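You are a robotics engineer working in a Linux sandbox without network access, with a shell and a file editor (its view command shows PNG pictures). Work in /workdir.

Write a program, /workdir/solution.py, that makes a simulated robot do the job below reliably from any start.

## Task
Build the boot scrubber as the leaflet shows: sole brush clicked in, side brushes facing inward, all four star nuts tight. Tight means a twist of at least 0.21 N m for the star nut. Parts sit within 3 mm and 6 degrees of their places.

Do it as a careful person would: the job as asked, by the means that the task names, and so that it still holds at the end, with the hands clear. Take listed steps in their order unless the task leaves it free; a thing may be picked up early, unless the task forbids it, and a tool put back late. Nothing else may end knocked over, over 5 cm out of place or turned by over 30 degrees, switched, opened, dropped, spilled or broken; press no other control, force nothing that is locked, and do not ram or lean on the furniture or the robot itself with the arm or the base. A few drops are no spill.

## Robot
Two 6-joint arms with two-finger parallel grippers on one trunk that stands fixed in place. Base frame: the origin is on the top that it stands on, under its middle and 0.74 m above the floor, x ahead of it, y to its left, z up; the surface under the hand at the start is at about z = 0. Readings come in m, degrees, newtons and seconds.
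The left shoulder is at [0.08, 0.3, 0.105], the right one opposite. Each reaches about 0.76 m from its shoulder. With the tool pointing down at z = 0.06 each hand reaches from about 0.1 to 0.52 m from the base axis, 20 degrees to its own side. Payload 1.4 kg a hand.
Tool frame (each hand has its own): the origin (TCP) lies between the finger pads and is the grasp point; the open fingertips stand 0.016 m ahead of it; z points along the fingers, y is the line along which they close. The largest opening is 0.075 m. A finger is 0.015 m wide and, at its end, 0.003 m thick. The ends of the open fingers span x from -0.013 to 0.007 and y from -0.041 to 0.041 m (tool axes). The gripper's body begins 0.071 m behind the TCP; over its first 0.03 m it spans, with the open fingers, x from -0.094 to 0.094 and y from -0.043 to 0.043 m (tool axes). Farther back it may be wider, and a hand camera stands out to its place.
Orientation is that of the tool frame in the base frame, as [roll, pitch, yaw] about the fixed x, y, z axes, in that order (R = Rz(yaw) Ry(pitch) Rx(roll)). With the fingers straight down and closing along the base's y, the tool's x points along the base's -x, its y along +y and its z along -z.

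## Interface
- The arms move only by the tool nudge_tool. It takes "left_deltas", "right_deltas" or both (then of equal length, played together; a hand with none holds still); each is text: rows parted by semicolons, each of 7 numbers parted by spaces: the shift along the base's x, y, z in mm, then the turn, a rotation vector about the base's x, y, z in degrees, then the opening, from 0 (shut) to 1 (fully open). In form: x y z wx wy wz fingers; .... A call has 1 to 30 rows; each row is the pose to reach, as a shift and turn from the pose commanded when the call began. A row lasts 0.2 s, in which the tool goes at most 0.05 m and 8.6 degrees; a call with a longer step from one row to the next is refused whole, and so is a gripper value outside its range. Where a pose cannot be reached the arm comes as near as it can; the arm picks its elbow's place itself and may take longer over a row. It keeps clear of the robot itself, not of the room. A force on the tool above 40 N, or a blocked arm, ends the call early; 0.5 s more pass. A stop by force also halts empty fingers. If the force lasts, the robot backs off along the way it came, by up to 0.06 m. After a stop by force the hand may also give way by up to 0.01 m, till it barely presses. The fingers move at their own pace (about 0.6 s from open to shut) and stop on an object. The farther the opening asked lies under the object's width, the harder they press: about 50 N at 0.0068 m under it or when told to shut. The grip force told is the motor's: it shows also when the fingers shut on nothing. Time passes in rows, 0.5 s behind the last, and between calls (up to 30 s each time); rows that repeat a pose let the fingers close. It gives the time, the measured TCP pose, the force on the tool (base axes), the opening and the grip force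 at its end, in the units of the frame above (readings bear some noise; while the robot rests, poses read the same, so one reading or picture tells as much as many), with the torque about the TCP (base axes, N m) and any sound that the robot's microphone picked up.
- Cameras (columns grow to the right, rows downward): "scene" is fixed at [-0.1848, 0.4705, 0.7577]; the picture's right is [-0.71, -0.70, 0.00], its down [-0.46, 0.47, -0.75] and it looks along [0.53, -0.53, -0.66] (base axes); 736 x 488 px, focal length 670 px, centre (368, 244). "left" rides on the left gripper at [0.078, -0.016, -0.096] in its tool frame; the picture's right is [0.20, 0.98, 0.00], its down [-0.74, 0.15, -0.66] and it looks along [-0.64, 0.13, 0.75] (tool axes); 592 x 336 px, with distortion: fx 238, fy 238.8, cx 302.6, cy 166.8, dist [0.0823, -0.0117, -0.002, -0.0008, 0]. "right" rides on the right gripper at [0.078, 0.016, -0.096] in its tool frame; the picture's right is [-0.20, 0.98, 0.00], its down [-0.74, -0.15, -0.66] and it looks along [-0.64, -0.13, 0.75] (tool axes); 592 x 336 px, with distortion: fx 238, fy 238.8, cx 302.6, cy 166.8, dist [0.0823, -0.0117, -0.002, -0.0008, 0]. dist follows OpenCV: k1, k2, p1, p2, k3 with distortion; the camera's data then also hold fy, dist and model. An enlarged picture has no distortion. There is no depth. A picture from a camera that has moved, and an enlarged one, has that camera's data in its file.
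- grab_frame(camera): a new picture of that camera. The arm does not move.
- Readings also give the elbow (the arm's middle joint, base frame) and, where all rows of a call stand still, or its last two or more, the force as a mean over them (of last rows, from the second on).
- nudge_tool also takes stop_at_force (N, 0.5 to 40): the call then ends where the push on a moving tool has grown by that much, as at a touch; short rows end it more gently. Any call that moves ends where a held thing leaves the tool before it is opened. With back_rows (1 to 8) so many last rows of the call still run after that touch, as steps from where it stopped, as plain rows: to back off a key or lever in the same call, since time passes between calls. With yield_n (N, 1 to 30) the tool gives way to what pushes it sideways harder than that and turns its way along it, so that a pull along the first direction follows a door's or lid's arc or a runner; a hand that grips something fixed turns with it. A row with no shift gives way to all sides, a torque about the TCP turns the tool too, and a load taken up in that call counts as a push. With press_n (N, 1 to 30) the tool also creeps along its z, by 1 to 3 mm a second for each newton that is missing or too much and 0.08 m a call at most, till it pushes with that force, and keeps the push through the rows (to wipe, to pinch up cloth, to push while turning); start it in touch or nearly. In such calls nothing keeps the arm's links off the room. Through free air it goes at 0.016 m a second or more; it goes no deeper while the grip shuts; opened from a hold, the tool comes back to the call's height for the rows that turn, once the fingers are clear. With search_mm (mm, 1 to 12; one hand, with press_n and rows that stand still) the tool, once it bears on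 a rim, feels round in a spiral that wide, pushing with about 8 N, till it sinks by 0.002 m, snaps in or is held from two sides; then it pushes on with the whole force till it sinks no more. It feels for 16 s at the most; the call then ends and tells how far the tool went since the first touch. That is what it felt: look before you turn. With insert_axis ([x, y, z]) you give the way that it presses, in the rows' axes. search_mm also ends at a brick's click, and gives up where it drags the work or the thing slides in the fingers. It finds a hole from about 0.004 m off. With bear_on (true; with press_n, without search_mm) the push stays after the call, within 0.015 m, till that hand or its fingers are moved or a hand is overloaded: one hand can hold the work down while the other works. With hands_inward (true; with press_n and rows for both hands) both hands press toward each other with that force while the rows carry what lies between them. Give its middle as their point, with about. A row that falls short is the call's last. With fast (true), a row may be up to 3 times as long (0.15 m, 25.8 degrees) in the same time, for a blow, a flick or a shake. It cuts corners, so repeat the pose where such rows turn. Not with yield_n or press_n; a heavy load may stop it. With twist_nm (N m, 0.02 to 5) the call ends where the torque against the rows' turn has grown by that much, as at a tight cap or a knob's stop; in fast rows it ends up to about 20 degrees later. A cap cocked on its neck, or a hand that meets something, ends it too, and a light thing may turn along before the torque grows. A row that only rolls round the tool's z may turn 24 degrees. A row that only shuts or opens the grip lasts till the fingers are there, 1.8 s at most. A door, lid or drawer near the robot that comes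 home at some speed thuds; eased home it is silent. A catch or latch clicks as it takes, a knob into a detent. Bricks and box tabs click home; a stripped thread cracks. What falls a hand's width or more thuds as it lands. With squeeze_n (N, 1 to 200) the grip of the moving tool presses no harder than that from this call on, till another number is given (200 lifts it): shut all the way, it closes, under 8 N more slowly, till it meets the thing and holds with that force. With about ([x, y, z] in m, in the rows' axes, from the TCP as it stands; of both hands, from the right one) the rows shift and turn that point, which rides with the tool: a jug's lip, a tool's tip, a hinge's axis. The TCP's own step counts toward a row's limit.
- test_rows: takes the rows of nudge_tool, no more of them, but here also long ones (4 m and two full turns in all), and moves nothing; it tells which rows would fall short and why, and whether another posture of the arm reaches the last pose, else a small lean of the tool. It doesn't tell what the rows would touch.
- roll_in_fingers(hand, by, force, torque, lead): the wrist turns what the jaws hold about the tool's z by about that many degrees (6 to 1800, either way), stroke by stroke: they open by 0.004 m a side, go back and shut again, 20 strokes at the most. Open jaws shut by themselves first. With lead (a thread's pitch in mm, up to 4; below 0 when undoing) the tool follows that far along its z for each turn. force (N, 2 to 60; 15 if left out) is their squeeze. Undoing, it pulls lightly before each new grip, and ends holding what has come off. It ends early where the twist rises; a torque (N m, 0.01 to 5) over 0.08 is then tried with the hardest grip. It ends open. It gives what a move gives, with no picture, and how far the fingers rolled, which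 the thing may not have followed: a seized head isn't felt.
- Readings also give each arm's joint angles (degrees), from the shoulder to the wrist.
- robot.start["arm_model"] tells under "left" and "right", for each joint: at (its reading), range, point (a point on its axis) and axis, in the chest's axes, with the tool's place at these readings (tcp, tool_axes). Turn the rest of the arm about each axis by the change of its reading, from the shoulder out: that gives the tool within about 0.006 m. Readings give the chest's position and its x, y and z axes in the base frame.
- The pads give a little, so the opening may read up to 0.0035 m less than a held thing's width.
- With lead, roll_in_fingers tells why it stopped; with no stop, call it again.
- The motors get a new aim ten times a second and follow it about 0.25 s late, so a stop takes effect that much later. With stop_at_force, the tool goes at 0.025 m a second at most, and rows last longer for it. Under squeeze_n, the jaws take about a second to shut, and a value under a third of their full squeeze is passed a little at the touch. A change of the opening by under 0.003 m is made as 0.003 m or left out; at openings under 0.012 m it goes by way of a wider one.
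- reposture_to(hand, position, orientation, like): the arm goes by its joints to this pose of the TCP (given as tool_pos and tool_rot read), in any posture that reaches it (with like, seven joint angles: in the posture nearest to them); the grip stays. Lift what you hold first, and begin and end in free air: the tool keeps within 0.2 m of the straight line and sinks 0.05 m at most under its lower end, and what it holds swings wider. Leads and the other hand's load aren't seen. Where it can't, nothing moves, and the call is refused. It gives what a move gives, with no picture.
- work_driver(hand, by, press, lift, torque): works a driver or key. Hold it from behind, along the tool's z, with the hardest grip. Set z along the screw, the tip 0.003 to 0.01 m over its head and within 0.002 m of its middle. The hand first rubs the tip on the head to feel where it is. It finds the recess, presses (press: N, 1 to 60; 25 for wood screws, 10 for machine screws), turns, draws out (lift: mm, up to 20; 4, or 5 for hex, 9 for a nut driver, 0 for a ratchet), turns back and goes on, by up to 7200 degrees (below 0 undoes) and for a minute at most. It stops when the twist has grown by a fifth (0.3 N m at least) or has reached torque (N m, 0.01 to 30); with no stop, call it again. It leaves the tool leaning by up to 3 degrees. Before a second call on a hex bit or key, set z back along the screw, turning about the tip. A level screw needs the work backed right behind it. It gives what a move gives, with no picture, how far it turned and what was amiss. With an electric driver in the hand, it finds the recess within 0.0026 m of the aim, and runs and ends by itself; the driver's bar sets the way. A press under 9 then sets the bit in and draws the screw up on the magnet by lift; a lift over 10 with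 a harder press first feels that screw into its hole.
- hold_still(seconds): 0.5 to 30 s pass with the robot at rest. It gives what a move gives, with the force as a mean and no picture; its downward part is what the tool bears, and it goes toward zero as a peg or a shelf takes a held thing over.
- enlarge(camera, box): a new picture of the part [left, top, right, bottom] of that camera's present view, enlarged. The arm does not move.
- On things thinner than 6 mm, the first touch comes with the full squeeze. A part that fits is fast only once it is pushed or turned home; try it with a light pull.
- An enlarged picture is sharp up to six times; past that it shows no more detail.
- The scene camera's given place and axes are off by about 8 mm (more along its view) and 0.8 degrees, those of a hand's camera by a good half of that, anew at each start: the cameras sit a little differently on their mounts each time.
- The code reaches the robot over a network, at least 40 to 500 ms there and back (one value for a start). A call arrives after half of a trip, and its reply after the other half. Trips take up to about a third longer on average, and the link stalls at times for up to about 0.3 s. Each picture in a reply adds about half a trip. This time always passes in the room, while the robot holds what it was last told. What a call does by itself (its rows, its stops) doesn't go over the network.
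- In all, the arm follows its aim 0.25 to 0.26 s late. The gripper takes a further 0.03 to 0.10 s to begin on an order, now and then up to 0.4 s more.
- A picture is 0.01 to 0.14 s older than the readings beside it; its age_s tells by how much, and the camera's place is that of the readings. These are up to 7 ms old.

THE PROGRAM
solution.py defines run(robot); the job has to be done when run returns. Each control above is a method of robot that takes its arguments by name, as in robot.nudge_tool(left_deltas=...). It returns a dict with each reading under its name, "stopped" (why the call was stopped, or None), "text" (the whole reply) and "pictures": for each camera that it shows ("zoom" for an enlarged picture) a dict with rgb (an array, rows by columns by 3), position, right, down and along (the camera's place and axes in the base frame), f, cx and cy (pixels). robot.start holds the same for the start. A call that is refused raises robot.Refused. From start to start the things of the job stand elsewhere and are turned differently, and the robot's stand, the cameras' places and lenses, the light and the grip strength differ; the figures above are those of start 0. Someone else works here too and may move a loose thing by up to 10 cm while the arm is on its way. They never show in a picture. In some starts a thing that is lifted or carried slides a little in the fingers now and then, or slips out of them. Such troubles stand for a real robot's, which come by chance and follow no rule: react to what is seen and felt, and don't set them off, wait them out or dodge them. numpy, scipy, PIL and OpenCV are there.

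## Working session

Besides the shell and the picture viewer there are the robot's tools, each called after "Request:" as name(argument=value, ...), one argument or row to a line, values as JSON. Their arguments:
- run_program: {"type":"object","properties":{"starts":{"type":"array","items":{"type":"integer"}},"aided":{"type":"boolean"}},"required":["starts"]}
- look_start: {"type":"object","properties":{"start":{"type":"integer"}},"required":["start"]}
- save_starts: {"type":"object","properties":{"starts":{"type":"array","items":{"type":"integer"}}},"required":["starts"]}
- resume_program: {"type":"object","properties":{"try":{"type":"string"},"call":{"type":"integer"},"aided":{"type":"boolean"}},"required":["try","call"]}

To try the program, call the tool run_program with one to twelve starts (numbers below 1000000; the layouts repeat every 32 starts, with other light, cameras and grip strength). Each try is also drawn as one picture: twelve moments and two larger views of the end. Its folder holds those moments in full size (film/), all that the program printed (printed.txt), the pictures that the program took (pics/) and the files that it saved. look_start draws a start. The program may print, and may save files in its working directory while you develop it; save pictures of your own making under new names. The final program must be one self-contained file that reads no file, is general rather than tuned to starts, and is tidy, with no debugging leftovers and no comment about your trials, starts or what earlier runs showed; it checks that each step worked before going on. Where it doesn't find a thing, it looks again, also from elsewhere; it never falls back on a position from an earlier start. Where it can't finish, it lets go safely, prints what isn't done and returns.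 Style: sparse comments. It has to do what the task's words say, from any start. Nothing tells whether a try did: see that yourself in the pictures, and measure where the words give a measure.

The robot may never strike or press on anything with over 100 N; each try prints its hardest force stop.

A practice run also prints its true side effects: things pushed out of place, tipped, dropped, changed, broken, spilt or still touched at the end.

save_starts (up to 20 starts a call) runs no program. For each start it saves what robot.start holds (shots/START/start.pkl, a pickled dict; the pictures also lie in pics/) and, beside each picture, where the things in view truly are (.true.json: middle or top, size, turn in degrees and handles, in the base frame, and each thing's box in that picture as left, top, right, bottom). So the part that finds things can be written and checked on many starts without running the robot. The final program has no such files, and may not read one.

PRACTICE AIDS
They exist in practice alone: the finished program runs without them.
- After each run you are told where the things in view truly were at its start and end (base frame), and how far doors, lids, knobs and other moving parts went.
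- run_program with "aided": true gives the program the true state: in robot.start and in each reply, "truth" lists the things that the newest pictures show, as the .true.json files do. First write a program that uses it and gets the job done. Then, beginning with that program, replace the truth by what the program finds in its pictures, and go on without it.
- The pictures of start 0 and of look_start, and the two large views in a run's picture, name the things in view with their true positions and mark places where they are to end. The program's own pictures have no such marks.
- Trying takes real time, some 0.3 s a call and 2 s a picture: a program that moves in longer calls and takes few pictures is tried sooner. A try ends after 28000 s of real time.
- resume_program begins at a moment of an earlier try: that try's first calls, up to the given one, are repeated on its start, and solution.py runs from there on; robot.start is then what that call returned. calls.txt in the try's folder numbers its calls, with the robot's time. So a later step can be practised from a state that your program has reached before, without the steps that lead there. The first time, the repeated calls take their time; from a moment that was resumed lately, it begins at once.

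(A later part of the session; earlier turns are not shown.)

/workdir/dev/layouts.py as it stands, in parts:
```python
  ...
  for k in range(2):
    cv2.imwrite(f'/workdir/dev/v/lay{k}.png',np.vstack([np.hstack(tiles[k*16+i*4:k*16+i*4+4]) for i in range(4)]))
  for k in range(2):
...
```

```bash
cd /workdir
cat > dev/p_kin.py <<'E'
import numpy as np
import cv2
from scipy.spatial.transform import Rotation
from scipy.optimize import least_squares

HANDS = ("left", "right")
UP = np.array([0.0, 0.0, 1.0])


def rot(v):
    return cv2.Rodrigues(np.asarray(v, float))[0]


def rotvec(R):
    return Rotation.from_matrix(R).as_rotvec()


def rz(a):
    c, s = np.cos(a), np.sin(a)
    return np.array([[c, -s, 0], [s, c, 0], [0, 0, 1.0]])


def ry(a):
    c, s = np.cos(a), np.sin(a)
    return np.array([[c, 0, s], [0, 1.0, 0], [-s, 0, c]])


def rx(a):
    c, s = np.cos(a), np.sin(a)
    return np.array([[1.0, 0, 0], [0, c, -s], [0, s, c]])


def pose(R=None, p=(0, 0, 0)):
    T = np.eye(4)
    if R is not None:
        T[:3, :3] = R
    T[:3, 3] = p
    return T


def inv(T):
    return pose(T[:3, :3].T, -T[:3, :3].T @ T[:3, 3])


def apply(T, P):
    return np.asarray(P, float) @ T[:3, :3].T + T[:3, 3]


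def unit(v):
    v = np.asarray(v, float)
    return v / (np.linalg.norm(v, axis=-1, keepdims=True) + 1e-12)


def wrap(a):
    return (a + np.pi) % (2 * np.pi) - np.pi


BASE = {"left": np.array([0.06, 0.3, 0.105]), "right": np.array([0.06, -0.3, 0.105])}
Q_LOW = np.radians([-148, -88, 2, -88, -88, -118])
Q_HIGH = np.radians([148, 118, 175, 88, 88, 118])
FLANGE = np.array([[0, 0, 1.0], [0, 1, 0], [-1, 0, 0]])
FORE = np.hypot(0.245, 0.06)
FORE_TILT = np.arctan2(0.06, 0.245)


def chain(hand, q):
    """Tool pose, and the point and axis of each joint."""
    R1 = rz(q[0])
    R2 = R1 @ ry(q[1])
    R3 = R1 @ ry(q[1] + q[2] - np.pi / 2)
    R4 = R1 @ ry(q[1] + q[2] + q[3] - np.pi / 2)
    R6 = R4 @ rz(q[4]) @ rx(q[5])
    shoulder = BASE[hand] + R1[:, 0] * 0.02
    elbow = shoulder + R2[:, 2] * 0.264
    wrist = elbow + R3 @ [0.245, 0, 0.06]
    centre = wrist + R4[:, 0] * 0.074
    T = pose(R6 @ FLANGE, centre + R6 @ [0.1663, 0, -0.044])
    points = np.array([BASE[hand], shoulder, elbow, wrist, centre, centre])
    return T, points, np.array([UP, R1[:, 1], R1[:, 1], R1[:, 1], R4[:, 2], R6[:, 0]])


def fk(hand, q):
    return chain(hand, q)[0]


def ik(hand, T):
    """Joint angles for a tool pose, limits unchecked; None beyond the arm's length."""
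    R6 = T[:3, :3] @ FLANGE.T
    w = T[:3, 3] - R6 @ [0.1663, 0, -0.044] - BASE[hand]
    q1 = np.arctan2(w[1], w[0])
    A = rz(-q1) @ R6
    q5 = np.arcsin(np.clip(A[1, 0], -1, 1))
    pitch = np.arctan2(-A[2, 0], A[0, 0])
    q6 = np.arctan2(-A[1, 2], A[1, 1])
    r = np.hypot(w[0], w[1]) - 0.02 - 0.074 * np.cos(pitch)
    z = w[2] + 0.074 * np.sin(pitch)
    d = np.hypot(r, z)
    if not 0.05 < d < 0.264 + FORE - 1e-4:
        return None
    q2 = np.arctan2(r, z) - np.arccos((0.264 ** 2 + d * d - FORE ** 2) / (2 * 0.264 * d))
    q3 = np.pi + FORE_TILT - np.arccos((0.264 ** 2 + FORE ** 2 - d * d) / (2 * 0.264 * FORE))
    return np.array([q1, q2, q3, wrap(pitch - q2 - q3 + np.pi / 2), q5, q6])


def margin(q):
    """Degrees to the nearest joint limit."""
    return -90.0 if q is None else float(np.degrees(min((q - Q_LOW).min(), (Q_HIGH - q).min())))


def read_pose(reply, hand):
    R = Rotation.from_euler("xyz", reply[hand + "_tool_rot"], degrees=True).as_matrix()
    return pose(R, reply[hand + "_tool_pos"])


def tool_down(heading, lean=0.0):
    """Fingers down, the camera behind them as seen along heading, the tips leaning toward heading."""
    return rz(heading) @ ry(np.pi / 2 - lean) @ FLANGE
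E
cat > dev/t1.py <<'E'
exec(open('/workdir/dev/p_kin.py').read())
import pickle
np.set_printoptions(precision=4,suppress=True,linewidth=200)
for s in (0,12,22):
  d=pickle.load(open(f'/workdir/shots/{s}/start.pkl','rb'))
  for h in HANDS:
    T=read_pose(d,h);q=ik(h,T);print(h,np.degrees(q).round(1),d[h+'_joint angles'],np.abs(fk(h,q)-T).max())
print(tool_down(0))
for z in (0.01,0.05,0.1,0.115,0.13,0.15,0.17,0.2,.25):
    out=[]
    for lean in (0,5,10,15,20,30,45,60):
        rs=[r for r in np.arange(0.05,0.8,0.005) if margin(ik('left',pose(tool_down(0,np.radians(lean)),[0.06+r,0.3,z])))>1]
        out.append('%d:%.2f-%.3f'%(lean,min(rs),max(rs)) if rs else '%d:-'%lean)
    print(z,*out)
E
python3 dev/t1.py
```

```text
left [-0.5 25.  76.1 80.7 -0.7 -0.7] [0.5, 25.1, 0.0, 76.0, 80.7, 89.3, 0.7] 3.0531133177191805e-16
right [ 0.5 26.  74.  81.2  0.5  0.8] [0.5, 26.0, 0.0, 74.0, 81.2, 89.5, 0.7] 5.100087019371813e-16
left [-0.5 25.1 76.  79.3 -0.6 -0.6] [0.5, 25.0, 0.0, 76.1, 79.3, 89.4, 0.6] 1.43982048506075e-16
right [-54.1   3.  102.8  74.7  -0.4 -54. ] [-54.2, 2.9, 0.0, 102.8, 74.7, 90.3, -54.0] 6.071532165918825e-16
left [-0.5 23.7 74.7 80.4 -1.1 -0.7] [0.5, 23.7, 0.0, 74.7, 80.4, 88.9, 0.7] 3.400058012914542e-16
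right [12.  24.8 74.4 80.8  0.4 11.9] [12.0, 24.8, 0.0, 74.4, 80.8, 89.5, 11.9] 1.6653345369377348e-16
[[-1.  0.  0.]
 [ 0.  1.  0.]
 [-0.  0. -1.]]
0.01 0:0.05-0.465 5:0.05-0.490 10:0.05-0.510 15:0.05-0.530 20:0.05-0.555 30:0.06-0.600 45:0.13-0.660 60:0.27-0.715
0.05 0:0.05-0.445 5:0.05-0.475 10:0.05-0.495 15:0.05-0.520 20:0.05-0.540 30:0.05-0.585 45:0.11-0.650 60:0.18-0.710
0.1 0:0.05-0.405 5:0.05-0.440 10:0.05-0.470 15:0.05-0.495 20:0.05-0.515 30:0.05-0.565 45:0.09-0.635 60:0.15-0.695
0.115 0:0.06-0.390 5:0.06-0.425 10:0.05-0.460 15:0.05-0.485 20:0.05-0.510 30:0.05-0.555 45:0.09-0.625 60:0.14-0.690
0.13 0:0.08-0.370 5:0.07-0.410 10:0.07-0.445 15:0.06-0.475 20:0.06-0.500 30:0.05-0.550 45:0.09-0.620 60:0.13-0.685
0.15 0:0.11-0.335 5:0.09-0.385 10:0.08-0.425 15:0.07-0.460 20:0.07-0.485 30:0.06-0.535 45:0.09-0.610 60:0.12-0.680
0.17 0:0.17-0.275 5:0.13-0.350 10:0.11-0.400 15:0.09-0.440 20:0.08-0.470 30:0.07-0.525 45:0.09-0.600 60:0.12-0.670
0.2 0:- 5:- 10:0.17-0.335 15:0.14-0.395 20:0.11-0.440 30:0.08-0.500 45:0.09-0.580 60:0.12-0.655
0.25 0:- 5:- 10:- 15:- 20:0.22-0.335 30:0.13-0.450 45:0.09-0.540 60:0.12-0.620
```

```bash
cd /workdir; cat > dev/p_probe.py <<'E'
import pickle, time
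np.set_printoptions(precision=4,suppress=True,linewidth=200)
LOG=[]
class Rob:
    def __init__(s,robot):
        s.r=robot; s.last=robot.start
        s.cmd={h:read_pose(s.last,h) for h in HANDS}; s.grip={h:min(1,s.last[h+'_gripper_width']/.0749) for h in HANDS}; s.n=0
    def call(s,name,**k):
        t=time.time()
        r=getattr(s.r,name)(**k); s.n+=1
        if 'left_tool_pos' in r: s.last=r
        e={a:b for a,b in r.items() if a!='pictures'}; e['pics']={c:{a:b for a,b in p.items() if a!='rgb'} for c,p in r['pictures'].items()}
        LOG.append(dict(n=s.n,name=name,args=k,reply=e,cmd={h:s.cmd[h].copy() for h in HANDS},state={a:b for a,b in s.last.items() if a not in('pictures','truth','text')},dt=time.time()-t))
        pickle.dump(LOG,open('log.pkl','wb'))
        return r
    def T(s,h): return read_pose(s.last,h)
    def rows(s,h,Ts,grip=None,**k):
        if grip is not None: s.grip[h]=grip
        for i in range(0,len(Ts),30):
            C=s.cmd[h]; part=Ts[i:i+30]
            txt=';'.join(' '.join('%.3f'%v for v in [*(T[:3,3]-C[:3,3])*1000,*np.degrees(rotvec(T[:3,:3]@C[:3,:3].T)),s.grip[h]]) for T in part)
            s.cmd[h]=part[-1].copy()
            r=s.call('nudge_tool',**{h+'_deltas':txt},**k)
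            for a in r:
                if 'reach' in a or 'sound' in a: print('   !',a,r[a])
            if r['stopped']:
                print('   stopped',r['stopped']); s.cmd[h]=s.T(h); break
        return r
    def joint(s,h,T,grip=None,step=.03,**k):
        q0,q1=ik(h,s.cmd[h]),ik(h,T)
        assert margin(q1)>0,(margin(q1),q1)
        n=1
        while True:
            Ts=[fk(h,q0+(q1-q0)*u) for u in np.linspace(0,1,n+1)]
            if all(np.linalg.norm(a[:3,3]-b[:3,3])<step and np.linalg.norm(rotvec(a[:3,:3].T@b[:3,:3]))<.13 for a,b in zip(Ts,Ts[1:])): break
            n+=1
        return s.rows(h,Ts[1:]+[Ts[-1]],grip,**k)
    def line(s,h,T,grip=None,step=.02,hold=1,**k):
        C=s.cmd[h]; w=rotvec(T[:3,:3]@C[:3,:3].T); d=T[:3,3]-C[:3,3]
        n=int(max(np.linalg.norm(d)/step,np.linalg.norm(w)/.1))+1
        Ts=[pose(rot(w*u)@C[:3,:3],C[:3,3]+d*u) for u in np.linspace(0,1,n+1)[1:]]
        return s.rows(h,Ts+[Ts[-1]]*hold,grip,**k)
    def show(s,h,tag=''):
        T=s.T(h);C=s.cmd[h];q,qc=ik(h,T),ik(h,C)
        print(s.n,tag,h,'p',T[:3,3]*1000,'err',((T[:3,3]-C[:3,3])*1000).round(1),'dq',np.degrees(q-qc).round(2) if qc is not None else None,'F',s.last[h+'_ft_force'],'M',s.last[h+'_ft_torque'],'w',s.last[h+'_gripper_width'],s.last[h+'_finger_force'])
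def radial(h,p,lean,roll=0):
    p=np.array(p,float); a=np.arctan2(*(p-BASE[h])[1::-1])
    return pose(rz(a)@ry(-np.radians(lean))@tool_down(np.radians(roll)),p)
def truth(r,name): return [t for t in r['truth'] if t['name']==name] if isinstance(r['truth'],list) else [t for t in r['truth']['things'] if t['name']==name]
E
cat > dev/x1.py <<'E'
def run(robot):
    R=Rob(robot)
    R.joint('left',radial('left',[.2,.55,.22],25)); R.show('left')
    R.joint('right',radial('right',[.33,-.3,.22],25)); R.show('right')
    R.call('grab_frame',camera='scene')
    for box in ([290,215,390,295],[380,215,490,315],[285,280,400,360],[370,300,490,395],[470,175,570,270],[245,340,350,450],[425,195,495,250],[70,335,170,425],[125,380,245,488]):
        R.call('enlarge',camera='scene',box=box)
    for p,lean,roll in (([.22,-.14,.19],15,0),([.25,-.1,.16],5,0),([.28,-.06,.16],10,0),([.25,-.1,.16],8,60),([.25,-.1,.16],8,-60),([.19,-.15,.16],2,0),([.3,-.12,.2],25,0),([.33,-.05,.15],20,0)):
        R.joint('right',radial('right',p,lean,roll)); R.show('right')
        R.call('grab_frame',camera='right')
    r=R.call('enlarge',camera='right',box=[0,0,592,336]);print({k:v for k,v in r['pictures']['zoom'].items() if k!='rgb'},r['pictures']['zoom']['rgb'].shape)
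    r=R.call('enlarge',camera='right',box=[200,50,400,200]);print({k:v for k,v in r['pictures']['zoom'].items() if k!='rgb'},r['pictures']['zoom']['rgb'].shape)
    R.line('right',R.cmd['right'],grip=0,hold=4);R.show('right')
    R.call('grab_frame',camera='right')
    R.call('enlarge',camera='scene',box=[280,60,500,240])
    print([(e['name'][:4],round(e['dt'],2)) for e in LOG])
E
cat dev/p_kin.py dev/p_probe.py dev/x1.py > solution.py
```

```text
(no output)
```

Request:
run_program(
  starts=[0],
  aided=true,
)

```text
start 0: the program ran to its end; ended at 34 s after 33 calls; force stops 0; side effects: none; picture: runs/006_start0/film.png
truly, at the start (base frame, m): scrubber frame middle [0.278, -0.063, 0.058], turned 108.0 degrees; side brush middle [0.288, 0.276, 0.022], turned -77.0 degrees; side brush middle [0.229, -0.37, 0.022], turned -177.0 degrees; scraper bar middle [0.45, 0.281, 0.031], turned -78.0 degrees; spacer sleeve middle [0.528, 0.278, 0.019], turned 0.0 degrees; spacer sleeve middle [0.452, 0.12, 0.019], turned -143.0 degrees; spacer sleeve middle [0.306, -0.331, 0.019], turned -34.0 degrees; spacer sleeve middle [0.603, -0.33, 0.019], turned 88.0 degrees; sole brush middle [0.263, 0.161, 0.023], turned -82.0 degrees; star nut middle [0.544, -0.175, 0.009], turned 171.0 degrees; star nut middle [0.634, -0.378, 0.009], turned 60.0 degrees; star nut middle [0.322, -0.262, 0.009], turned 54.0 degrees; star nut middle [0.472, -0.411, 0.012], turned 101.0 degrees; slotted stand middle [0.45, 0.281, 0.013], turned -78.0 degrees; long peg board middle [0.5, -0.19, 0.01], turned -90.0 degrees; leaflet middle [0.684, -0.067, 0.133], turned -91.0 degrees
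truly, at the end (base frame, m): scrubber frame middle [0.278, -0.063, 0.058], turned 108.0 degrees; side brush middle [0.288, 0.276, 0.022], turned -77.0 degrees; side brush middle [0.229, -0.37, 0.022], turned -177.0 degrees; scraper bar middle [0.45, 0.281, 0.031], turned -78.0 degrees; spacer sleeve middle [0.528, 0.278, 0.019], turned 0.0 degrees; spacer sleeve middle [0.452, 0.12, 0.019], turned -143.0 degrees; spacer sleeve middle [0.306, -0.331, 0.019], turned -34.0 degrees; sole brush middle [0.263, 0.161, 0.023], turned -82.0 degrees; star nut middle [0.544, -0.175, 0.009], turned 171.0 degrees; star nut middle [0.322, -0.262, 0.009], turned 54.0 degrees; star nut middle [0.472, -0.411, 0.012], turned 101.0 degrees; long peg board middle [0.5, -0.19, 0.01], turned -90.0 degrees; leaflet middle [0.684, -0.067, 0.133], turned -91.0 degrees; slotted stand middle [0.45, 0.281, 0.013], turned -78.0 degrees
7  218.8] err [ 0.4  1.3 -1.2] dq [ 0.1   0.74 -0.51  0.57  0.26  0.09] F [0.8, 0.1, -0.1] M [0.0, 0.05, 0.03] w 0.0749 0.1
13  right p [ 225.1 -136.1  191.4] err [5.1 3.9 1.4] dq [-0.49  0.78 -0.87 -0.61  0.34  0.2 ] F [1.2, -0.2, 1.4] M [0.01, 0.04, 0.0] w 0.0749 0.0
15  right p [ 249.4 -100.3  158.8] err [-0.6 -0.3 -1.2] dq [-0.29 -0.73  1.04 -0.9   0.62 -0.22] F [-0.8, -1.0, -0.8] M [-0.01, -0.03, 0.04] w 0.0749 0.0
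17  right p [276.3 -63.9 159.2] err [-3.7 -3.9 -0.8] dq [-0.13 -0.88  1.26  0.01  0.34 -0.23] F [-0.8, -2.3, -2.5] M [0.01, 0.03, 0.03] w 0.0749 0.1
19  right p [ 250.3 -100.7  158.9] err [ 0.3 -0.7 -1.1] dq [-0.39  0.46 -0.27  0.32  0.35  0.43] F [0.5, 1.8, 1.5] M [-0.04, 0.01, -0.04] w 0.0749 0.1
21  right p [ 249.6 -101.4  157.5] err [-0.4 -1.4 -2.5] dq [ 0.17  0.26  0.22  0.04 -0.46 -0.62] F [-0.3, -0.4, 0.0] M [-0.01, -0.03, 0.01] w 0.0749 0.0
23  right p [ 191.5 -146.3  159.2] err [ 1.5  3.7 -0.8] dq [-0.21  0.52 -0.3  -0.52  0.58  0.47] F [1.1, 1.2, -0.2] M [0.04, 0.02, -0.01] w 0.0749 0.1
25  right p [ 296.3 -121.   197.5] err [-3.7 -1.  -2.5] dq [ 0.38 -0.06  0.42  0.54 -0.18 -0.04] F [-0.1, -0.1, -0.8] M [-0.01, 0.05, -0.02] w 0.0749 0.0
27  right p [326.8 -54.5 150.2] err [-3.2 -4.5  0.2] dq [-0.23 -0.83  0.9   0.33  0.11 -0.03] F [-1.4, -1.0, -0.9] M [-0.05, 0.02, 0.0] w 0.0749 0.1
{'position': array([ 0.2374, -0.1135,  0.216 ]), 'right': array([-0.523 ,  0.8495,  0.0698]), 'down': array([0.4537, 0.2082, 0.8665]), 'along': array([ 0.7215,  0.4848, -0.4943]), 'f': 246.3, 'cx': 300.6, 'cy': 165.4, 'age_s': 0.016} (335, 592, 3)
{'position': array([ 0.2374, -0.1135,  0.216 ]), 'right': array([-0.523 ,  0.8495,  0.0698]), 'down': array([0.4536, 0.2082, 0.8666]), 'along': array([ 0.7216,  0.4849, -0.4942]), 'f': 541.4, 'cx': 301.3, 'cy': 259.2, 'age_s': 0.03} (335, 592, 3)
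31  right p [327.9 -53.5 150.3] err [-2.1 -3.5  0.3] dq [-0.23 -0.59  0.6   0.29  0.14 -0.13] F [-0.3, -0.6, -0.4] M [-0.01, 0.02, 0.02] w 0.0 38.9
[('nudg', 1.84), ('nudg', 1.04), ('grab', 0.84), ('enla', 0.58), ('enla', 0.55), ('enla', 0.52), ('enla', 0.51), ('enla', 0.55), ('enla', 0.52), ('enla', 0.51), ('enla', 0.51), ('enla', 0.53), ('nudg', 1.42), ('grab', 0.76), ('nudg', 0.88), ('grab', 0.51), ('nudg', 0.78), ('grab', 0.5), ('nudg', 1.37), ('grab', 0.69), ('nudg', 2.44), ('grab', 0.48), ('nudg', 1.59), ('grab', 0.59), ('nudg', 1.13), ('grab', 0.47), ('nudg', 1.0), ('grab', 0.5), ('enla', 0.44), ('enla', 0.48), ('nudg', 1.45), ('grab', 0.47), ('enla', 0.56)]
```

```bash
cd /workdir; ls runs/006_start0 runs/006_start0/pics | grep -v json | tr '\n' ' '; cat > dev/mont.py <<'E'
import sys,cv2,numpy as np
# usage: mont.py out cols width files...
out,cols,w=sys.argv[1],int(sys.argv[2]),int(sys.argv[3])
ims=[]
for f in sys.argv[4:]:
    im=cv2.imread(f); im=cv2.resize(im,(w,int(round(im.shape[0]*w/im.shape[1]))),interpolation=cv2.INTER_AREA if w<im.shape[1] else cv2.INTER_CUBIC)
    cv2.putText(im,f.split('/')[-1][:-4],(3,12),0,.45,(0,255,255),1); ims.append(im)
while len(ims)%cols: ims.append(np.zeros_like(ims[-1]))
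rows=[]
for i in range(0,len(ims),cols):
    h=max(x.shape[0] for x in ims[i:i+cols])
    rows.append(np.hstack([np.pad(x,((0,h-x.shape[0]),(0,0),(0,0))) for x in ims[i:i+cols]]))
cv2.imwrite('/workdir/dev/v/'+out+'.png',np.vstack(rows))
E
cd runs/006_start0/pics; python3 /workdir/dev/mont.py a 3 600 $(ls *zoom.png | head -9); python3 /workdir/dev/mont.py b 3 592 $(ls *right.png | tail -n +2) $(ls *zoom.png | tail -3)
```

```text
runs/006_start0: calls.txt film film.png log.pkl pics printed.txt solution.py  runs/006_start0/pics: 000_left.png 000_right.png 000_scene.png 004_scene.png 005_zoom.png 006_zoom.png 007_zoom.png 008_zoom.png 009_zoom.png 010_zoom.png 011_zoom.png 012_zoom.png 013_zoom.png 016_right.png 018_right.png 020_right.png 023_right.png 025_right.png 028_right.png 030_right.png 032_right.png 033_zoom.png 034_zoom.png 037_right.png 038_zoom.png 
```

View /workdir/dev/v/a.png

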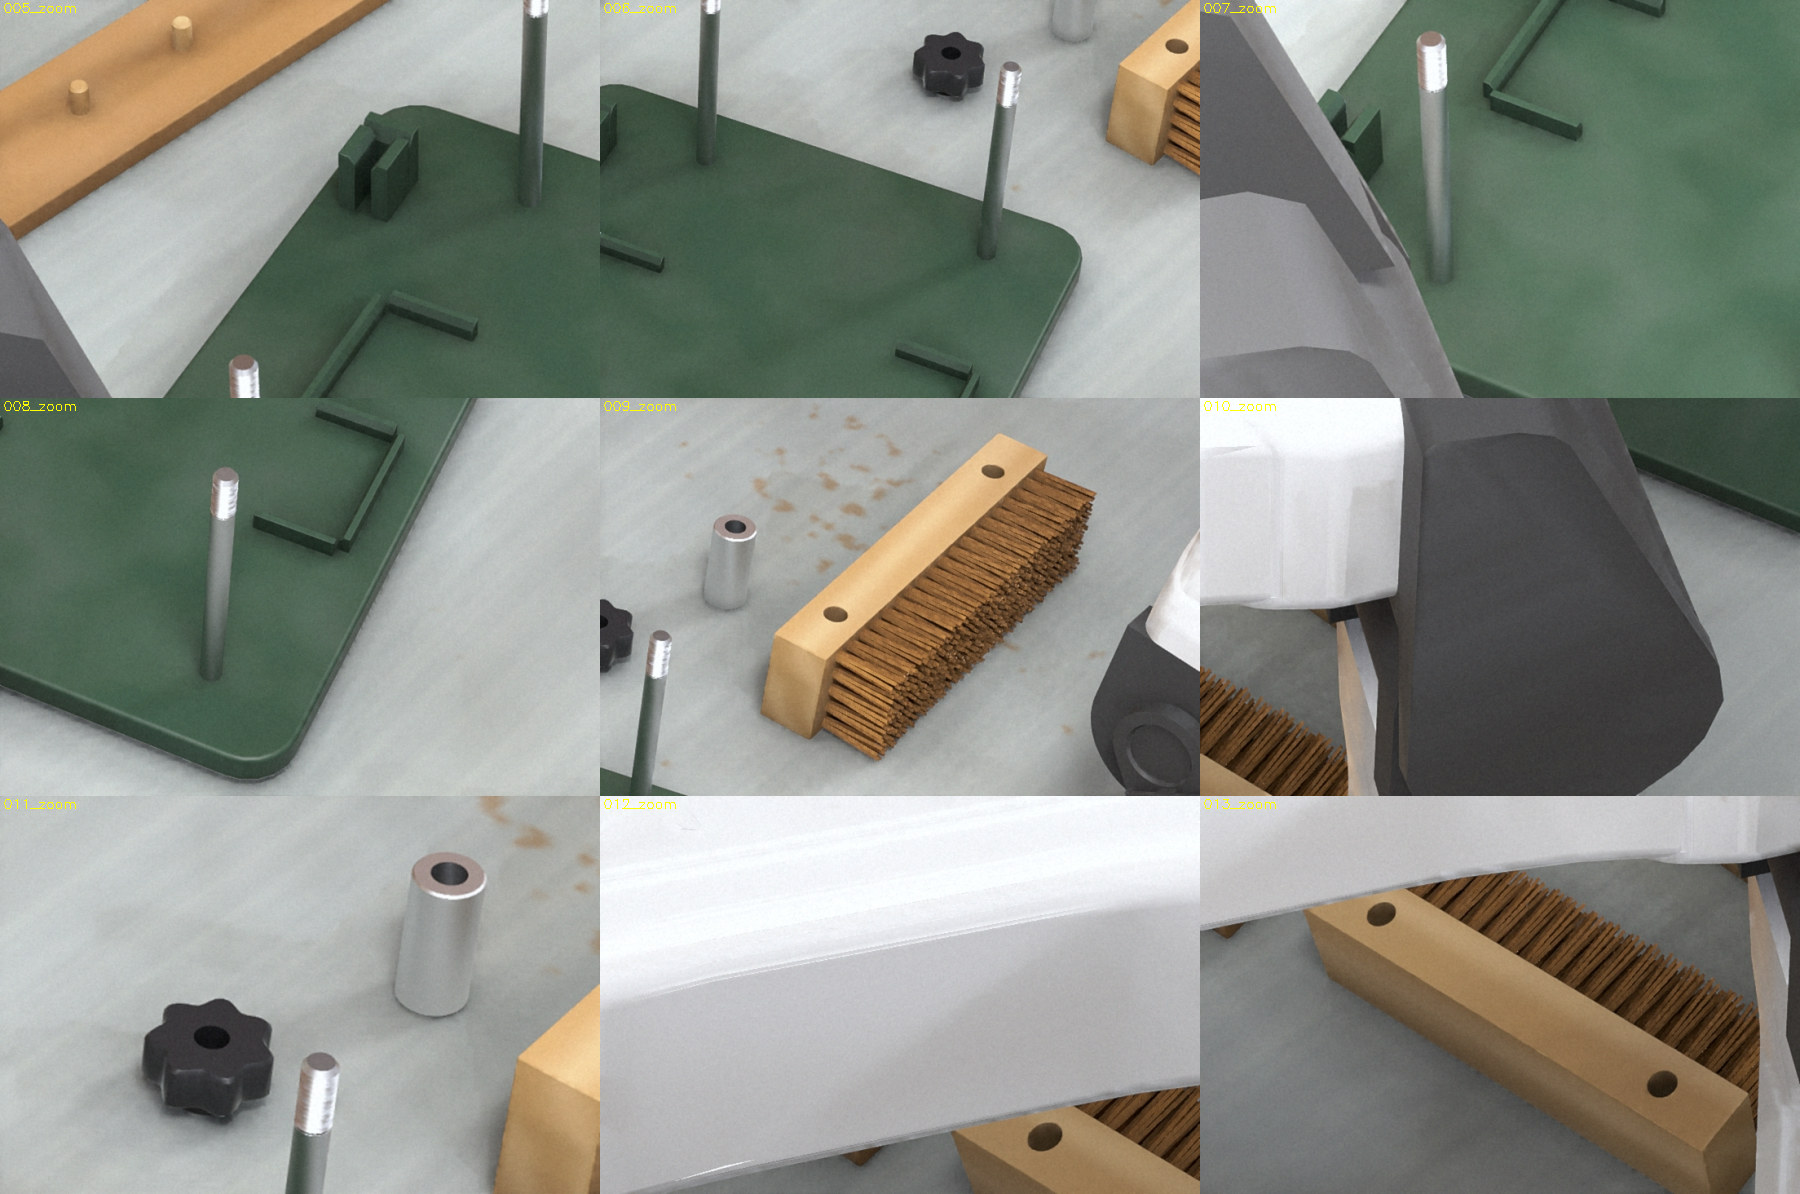

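View /workdir/dev/v/b.png

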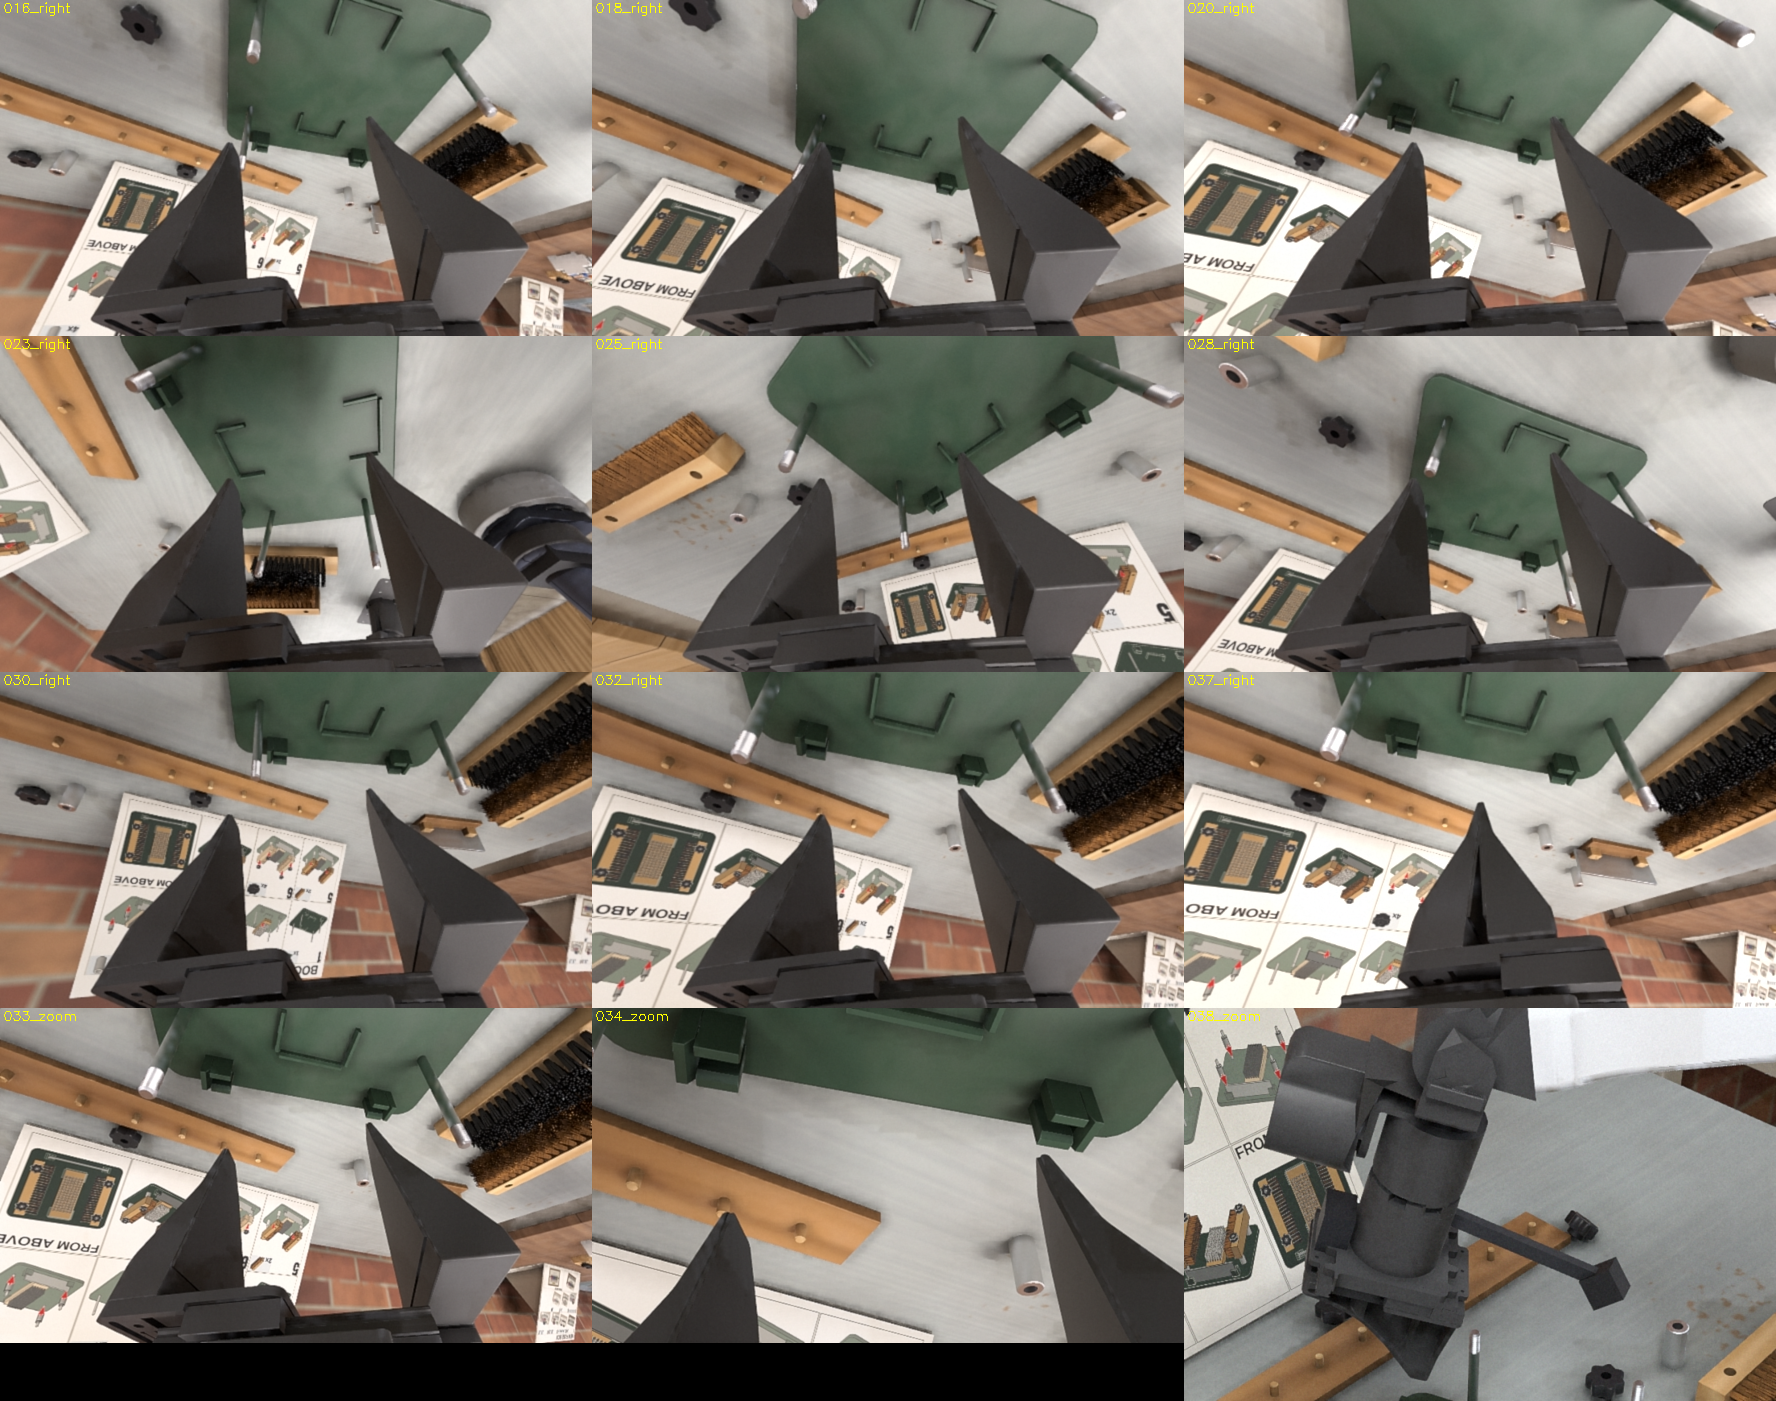

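```bash
cd /workdir
cat > dev/t2.py <<'E'
exec(open('/workdir/dev/p_kin.py').read())
import json
np.set_printoptions(precision=1,suppress=True,linewidth=200)
c=json.load(open('/workdir/runs/004_start0/pics/008_zoom.json'))
Rc=np.array([c['right'],c['down'],c['along']]).T;pc=np.array(c['position'])
F=pose(rz(np.radians(108)),[.278,-.063,0])
def bp(u,v,z):
    d=Rc@[(u-c['cx'])/c['f'],(v-c['cy'])/c['f'],1];return apply(inv(F),pc+d*(z-pc[2])/d[2])*1000
for n,L,z in (('base',[(372,149),(545,206),(235,344),(427,417)],.012),('tip',[(374,33),(557,90),(231,226),(434,300)],.115),('br',[(301,195),(258,251),(344,212),(303,273),(535,277),(503,343),(489,263),(453,328)],.018),('post',[(297,113),(184,264)],.035),('edge',[(450,147),(540,340),(300,410),(215,208)],.012)):
    print(n,*[bp(*p,z) for p in L])
E
python3 dev/t2.py
cat > dev/x2.py <<'E'
def run(robot):
    R=Rob(robot)
    c=robot.start['pictures']['scene'];Rc=np.array([c['right'],c['down'],c['along']])
    def uv(P):
        q=Rc@(np.array(P)-c['position']);return np.array([c['cx'],c['cy']])+c['f']*q[:2]/q[2],c['f']/q[2]
    R.joint('left',pose(rz(1.5)@tool_down(0,.4),[.08,.55,.2]));R.joint('right',pose(rz(-1.5)@tool_down(0,.4),[.08,-.55,.2]))
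    R.call('grab_frame',camera='scene')
    def zoom(P,half):
        u,s=uv(P);h=max(half*s,40);b=[u[0]-h*1.5,u[1]-h,u[0]+h*1.5,u[1]+h]
        try: R.call('enlarge',camera='scene',box=[int(max(0,b[0])),int(max(0,b[1])),int(min(736,b[2])),int(min(488,b[3]))])
        except Exception as e: print(e)
    f=truth(robot.start,'scrubber frame')[0];F=pose(rz(np.radians(f['yaw'])),[*f['centre'][:2],0])
    zoom(f['centre'],.16)
    for x in(-.075,.075):
        for y in (-.065,.065): zoom(apply(F,[x,y,.05]),.075)
    for n in('sole brush','side brush','scraper bar','long peg board'):
        for t in truth(robot.start,n): zoom(t['centre'],.08)
E
cat dev/p_kin.py dev/p_probe.py dev/x2.py > solution.py
```

```text
base [-96.1 -67.4  12. ] [-97.2  57.2  12. ] [ 97.3 -65.6  12. ] [95.6 59.4 12. ]
tip [-92.3 -66.3 115. ] [-92.   57.3 115. ] [ 99.6 -62.5 115. ] [ 99.4  60.6 115. ]
br [-29.  -86.7  18. ] [ 28.2 -87.4  18. ] [-27.5 -54.7  18. ] [ 32.3 -53.4  18. ] [-29.4  76.2  18. ] [29.3 78.8 18. ] [-27.7  46.2  18. ] [31.8 47.6 18. ]
post [ -82.8 -117.5   35. ] [  72.5 -114.    35. ]
edge [-121.8  -21.1   12. ] [12.  96.1 12. ] [123.9  -7.9  12. ] [   1.6 -134.    12. ]
```

Request:
run_program(
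  starts=[21,13,18,16],
  aided=true,
)

```text
start 21: the program ran to its end; ended at 13 s after 13 calls; force stops 0; side effects: none; picture: runs/007_start21/film.png
truly, at the start (base frame, m): scrubber frame middle [0.233, 0.059, 0.058], turned -4.0 degrees; side brush middle [0.248, 0.437, 0.022], turned -90.0 degrees; side brush middle [0.21, -0.27, 0.022], turned -179.0 degrees; scraper bar middle [0.454, 0.281, 0.031], turned -117.0 degrees; spacer sleeve middle [0.129, -0.106, 0.019], turned 42.0 degrees; spacer sleeve middle [0.501, -0.051, 0.019], turned -32.0 degrees; spacer sleeve middle [0.287, -0.222, 0.019], turned -57.0 degrees; spacer sleeve middle [0.425, -0.127, 0.028], turned 115.0 degrees; sole brush middle [0.277, 0.282, 0.023], turned -71.0 degrees; star nut middle [0.481, 0.158, 0.009], turned 111.0 degrees; star nut middle [0.299, -0.147, 0.009], turned 141.0 degrees; star nut middle [0.375, -0.243, 0.009], turned -20.0 degrees; star nut middle [0.545, -0.265, 0.009], turned -11.0 degrees; slotted stand middle [0.454, 0.281, 0.013], turned -117.0 degrees; long peg board middle [0.443, -0.109, 0.01], turned -90.0 degrees; leaflet middle [0.637, 0.06, 0.133], turned -88.0 degrees
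truly, at the end (base frame, m): scrubber frame middle [0.233, 0.059, 0.058], turned -4.0 degrees; side brush middle [0.248, 0.437, 0.022], turned -90.0 degrees; side brush middle [0.21, -0.27, 0.022], turned -179.0 degrees; scraper bar middle [0.454, 0.281, 0.031], turned -117.0 degrees; spacer sleeve middle [0.129, -0.106, 0.019], turned 42.0 degrees; spacer sleeve middle [0.501, -0.051, 0.019], turned -32.0 degrees; spacer sleeve middle [0.287, -0.222, 0.019], turned -57.0 degrees; spacer sleeve middle [0.425, -0.127, 0.028], turned 115.0 degrees; sole brush middle [0.277, 0.282, 0.023], turned -71.0 degrees; star nut middle [0.481, 0.158, 0.009], turned 111.0 degrees; star nut middle [0.299, -0.147, 0.009], turned 141.0 degrees; star nut middle [0.375, -0.243, 0.009], turned -20.0 degrees; star nut middle [0.545, -0.265, 0.009], turned -11.0 degrees

start 13: the program ran to its end; ended at 10 s after 13 calls; force stops 0; side effects: none; picture: runs/007_start13/film.png
truly, at the start (base frame, m): scrubber frame middle [0.283, 0.073, 0.058], turned 177.0 degrees; side brush middle [0.171, 0.449, 0.022], turned -25.0 degrees; side brush middle [0.29, -0.117, 0.022], turned -88.0 degrees; scraper bar middle [0.487, 0.361, 0.031], turned -86.0 degrees; spacer sleeve middle [0.309, 0.265, 0.019], turned 125.0 degrees; spacer sleeve middle [0.475, 0.236, 0.019], turned 144.0 degrees; spacer sleeve middle [0.654, -0.183, 0.019], turned -159.0 degrees; spacer sleeve middle [0.346, -0.302, 0.019], turned -29.0 degrees; sole brush middle [0.345, 0.402, 0.023], turned -1.0 degrees; star nut middle [0.423, -0.19, 0.009], turned 158.0 degrees; star nut middle [0.282, -0.221, 0.009], turned 114.0 degrees; star nut middle [0.424, -0.13, 0.009], turned -85.0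 degrees; star nut middle [0.487, -0.044, 0.018], turned 28.0 degrees; slotted stand middle [0.487, 0.361, 0.013], turned -86.0 degrees; long peg board middle [0.503, -0.044, 0.01], turned -90.0 degrees; leaflet middle [0.666, 0.103, 0.133], turned -87.0 degrees
truly, at the end (base frame, m): scrubber frame middle [0.283, 0.073, 0.058], turned 177.0 degrees; side brush middle [0.171, 0.449, 0.022], turned -25.0 degrees; side brush middle [0.29, -0.117, 0.022], turned -88.0 degrees; scraper bar middle [0.487, 0.361, 0.031], turned -86.0 degrees; spacer sleeve middle [0.309, 0.265, 0.019], turned 125.0 degrees; spacer sleeve middle [0.475, 0.236, 0.019], turned 144.0 degrees; spacer sleeve middle [0.654, -0.183, 0.019], turned -159.0 degrees; spacer sleeve middle [0.346, -0.302, 0.019], turned -29.0 degrees; sole brush middle [0.345, 0.402, 0.023], turned -1.0 degrees; star nut middle [0.423, -0.19, 0.009], turned 158.0 degrees; star nut middle [0.282, -0.221, 0.009], turned 114.0 degrees; star nut middle [0.424, -0.13, 0.009], turned -85.0 degrees; star nut middle [0.487, -0.044, 0.018], turned 28.0 degrees

start 18: the program ran to its end; ended at 11 s after 13 calls; force stops 0; side effects: none; picture: runs/007_start18/film.png
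truly, at the start (base frame, m): scrubber frame middle [0.193, 0.004, 0.058], turned -85.0 degrees; side brush middle [0.276, 0.347, 0.022], turned -157.0 degrees; side brush middle [0.301, -0.243, 0.022], turned -146.0 degrees; scraper bar middle [0.396, 0.193, 0.031], turned -101.0 degrees; spacer sleeve middle [0.368, 0.309, 0.019], turned -78.0 degrees; spacer sleeve middle [0.456, 0.059, 0.028], turned -85.0 degrees; spacer sleeve middle [0.467, 0.103, 0.019], turned 31.0 degrees; spacer sleeve middle [0.315, -0.402, 0.019], turned 68.0 degrees; sole brush middle [0.223, 0.201, 0.023], turned -81.0 degrees; star nut middle [0.432, -0.008, 0.018], turned -165.0 degrees; star nut middle [0.402, -0.469, 0.009], turned 139.0 degrees; star nut middle [0.549, -0.369, 0.009], turned 127.0 degrees; star nut middle [0.355, -0.007, 0.009], turned -78.0 degrees; slotted stand middle [0.396, 0.193, 0.013], turned -101.0 degrees; long peg board middle [0.443, -0.147, 0.01], turned -88.0 degrees; leaflet middle [0.642, 0.04, 0.133], turned -91.0 degrees
truly, at the end (base frame, m): scrubber frame middle [0.193, 0.004, 0.058], turned -85.0 degrees; side brush middle [0.276, 0.347, 0.022], turned -157.0 degrees; side brush middle [0.301, -0.243, 0.022], turned -146.0 degrees; scraper bar middle [0.396, 0.193, 0.031], turned -101.0 degrees; spacer sleeve middle [0.368, 0.309, 0.019], turned -78.0 degrees; spacer sleeve middle [0.456, 0.059, 0.028], turned -85.0 degrees; spacer sleeve middle [0.467, 0.103, 0.019], turned 31.0 degrees; spacer sleeve middle [0.315, -0.402, 0.019], turned 68.0 degrees; sole brush middle [0.223, 0.201, 0.023], turned -81.0 degrees; star nut middle [0.432, -0.008, 0.018], turned -165.0 degrees; star nut middle [0.402, -0.469, 0.009], turned 139.0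 degrees; star nut middle [0.549, -0.369, 0.009], turned 127.0 degrees; star nut middle [0.355, -0.007, 0.009], turned -78.0 degrees

start 16: the program ran to its end; ended at 13 s after 13 calls; force stops 0; side effects: none; picture: runs/007_start16/film.png
truly, at the start (base frame, m): scrubber frame middle [0.271, -0.081, 0.058], turned 16.0 degrees; side brush middle [0.157, 0.155, 0.022], turned 83.0 degrees; side brush middle [0.297, -0.371, 0.022], turned 83.0 degrees; scraper bar middle [0.514, 0.175, 0.031], turned -105.0 degrees; spacer sleeve middle [0.382, 0.124, 0.019], turned 47.0 degrees; spacer sleeve middle [0.393, -0.269, 0.019], turned 117.0 degrees; spacer sleeve middle [0.417, -0.36, 0.019], turned -53.0 degrees; spacer sleeve middle [0.258, -0.275, 0.019], turned 115.0 degrees; sole brush middle [0.233, 0.339, 0.023], turned -93.0 degrees; star nut middle [0.273, -0.49, 0.009], turned 178.0 degrees; star nut middle [0.462, -0.518, 0.009], turned -99.0 degrees; star nut middle [0.339, -0.276, 0.009], turned 31.0 degrees; star nut middle [0.441, -0.271, 0.009], turned 173.0 degrees; long peg board middle [0.5, -0.24, 0.01], turned -90.0 degrees; slotted stand middle [0.514, 0.175, 0.013], turned -105.0 degrees; leaflet middle [0.671, -0.198, 0.133], turned -81.0 degrees
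truly, at the end (base frame, m): scrubber frame middle [0.271, -0.081, 0.058], turned 16.0 degrees; side brush middle [0.157, 0.155, 0.022], turned 83.0 degrees; side brush middle [0.297, -0.371, 0.022], turned 83.0 degrees; scraper bar middle [0.514, 0.175, 0.031], turned -105.0 degrees; spacer sleeve middle [0.382, 0.124, 0.019], turned 47.0 degrees; spacer sleeve middle [0.393, -0.269, 0.019], turned 117.0 degrees; spacer sleeve middle [0.417, -0.36, 0.019], turned -53.0 degrees; sole brush middle [0.233, 0.339, 0.023], turned -93.0 degrees; star nut middle [0.273, -0.49, 0.009], turned 178.0 degrees; star nut middle [0.462, -0.518, 0.009], turned -99.0 degrees; star nut middle [0.441, -0.271, 0.009], turned 173.0 degrees
```

```bash
cd /workdir; ls -d runs/*; for d in runs/*_start{21,13,18,16}; do stat -c '%y %n' $d/printed.txt $d/pics/000_scene.png; done
```

```text
runs/002_start1
runs/004_start0
runs/005_start0
runs/006_start0
runs/007_start13
runs/007_start16
runs/007_start18
runs/007_start21
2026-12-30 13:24:59.449289226 +0000 runs/007_start21/printed.txt
1970-01-01 00:00:00.000000000 +0000 runs/007_start21/pics/000_scene.png
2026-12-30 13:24:59.584573402 +0000 runs/007_start13/printed.txt
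1970-01-01 00:00:00.000000000 +0000 runs/007_start13/pics/000_scene.png
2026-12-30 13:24:59.414246271 +0000 runs/007_start18/printed.txt
1970-01-01 00:00:00.000000000 +0000 runs/007_start18/pics/000_scene.png
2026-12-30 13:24:59.958384920 +0000 runs/007_start16/printed.txt
1970-01-01 00:00:00.000000000 +0000 runs/007_start16/pics/000_scene.png
```

```bash
cd /workdir/runs; Z() { ls $1/pics/*zoom.png | sed -n "$2"; }; python3 /workdir/dev/mont.py a 3 600 $(Z 007_start21 '1p;2p;6p;9p;10p') $(Z 007_start18 '6p;9p') $(Z 007_start16 '6p;9p')
```

```text
(no output)
```

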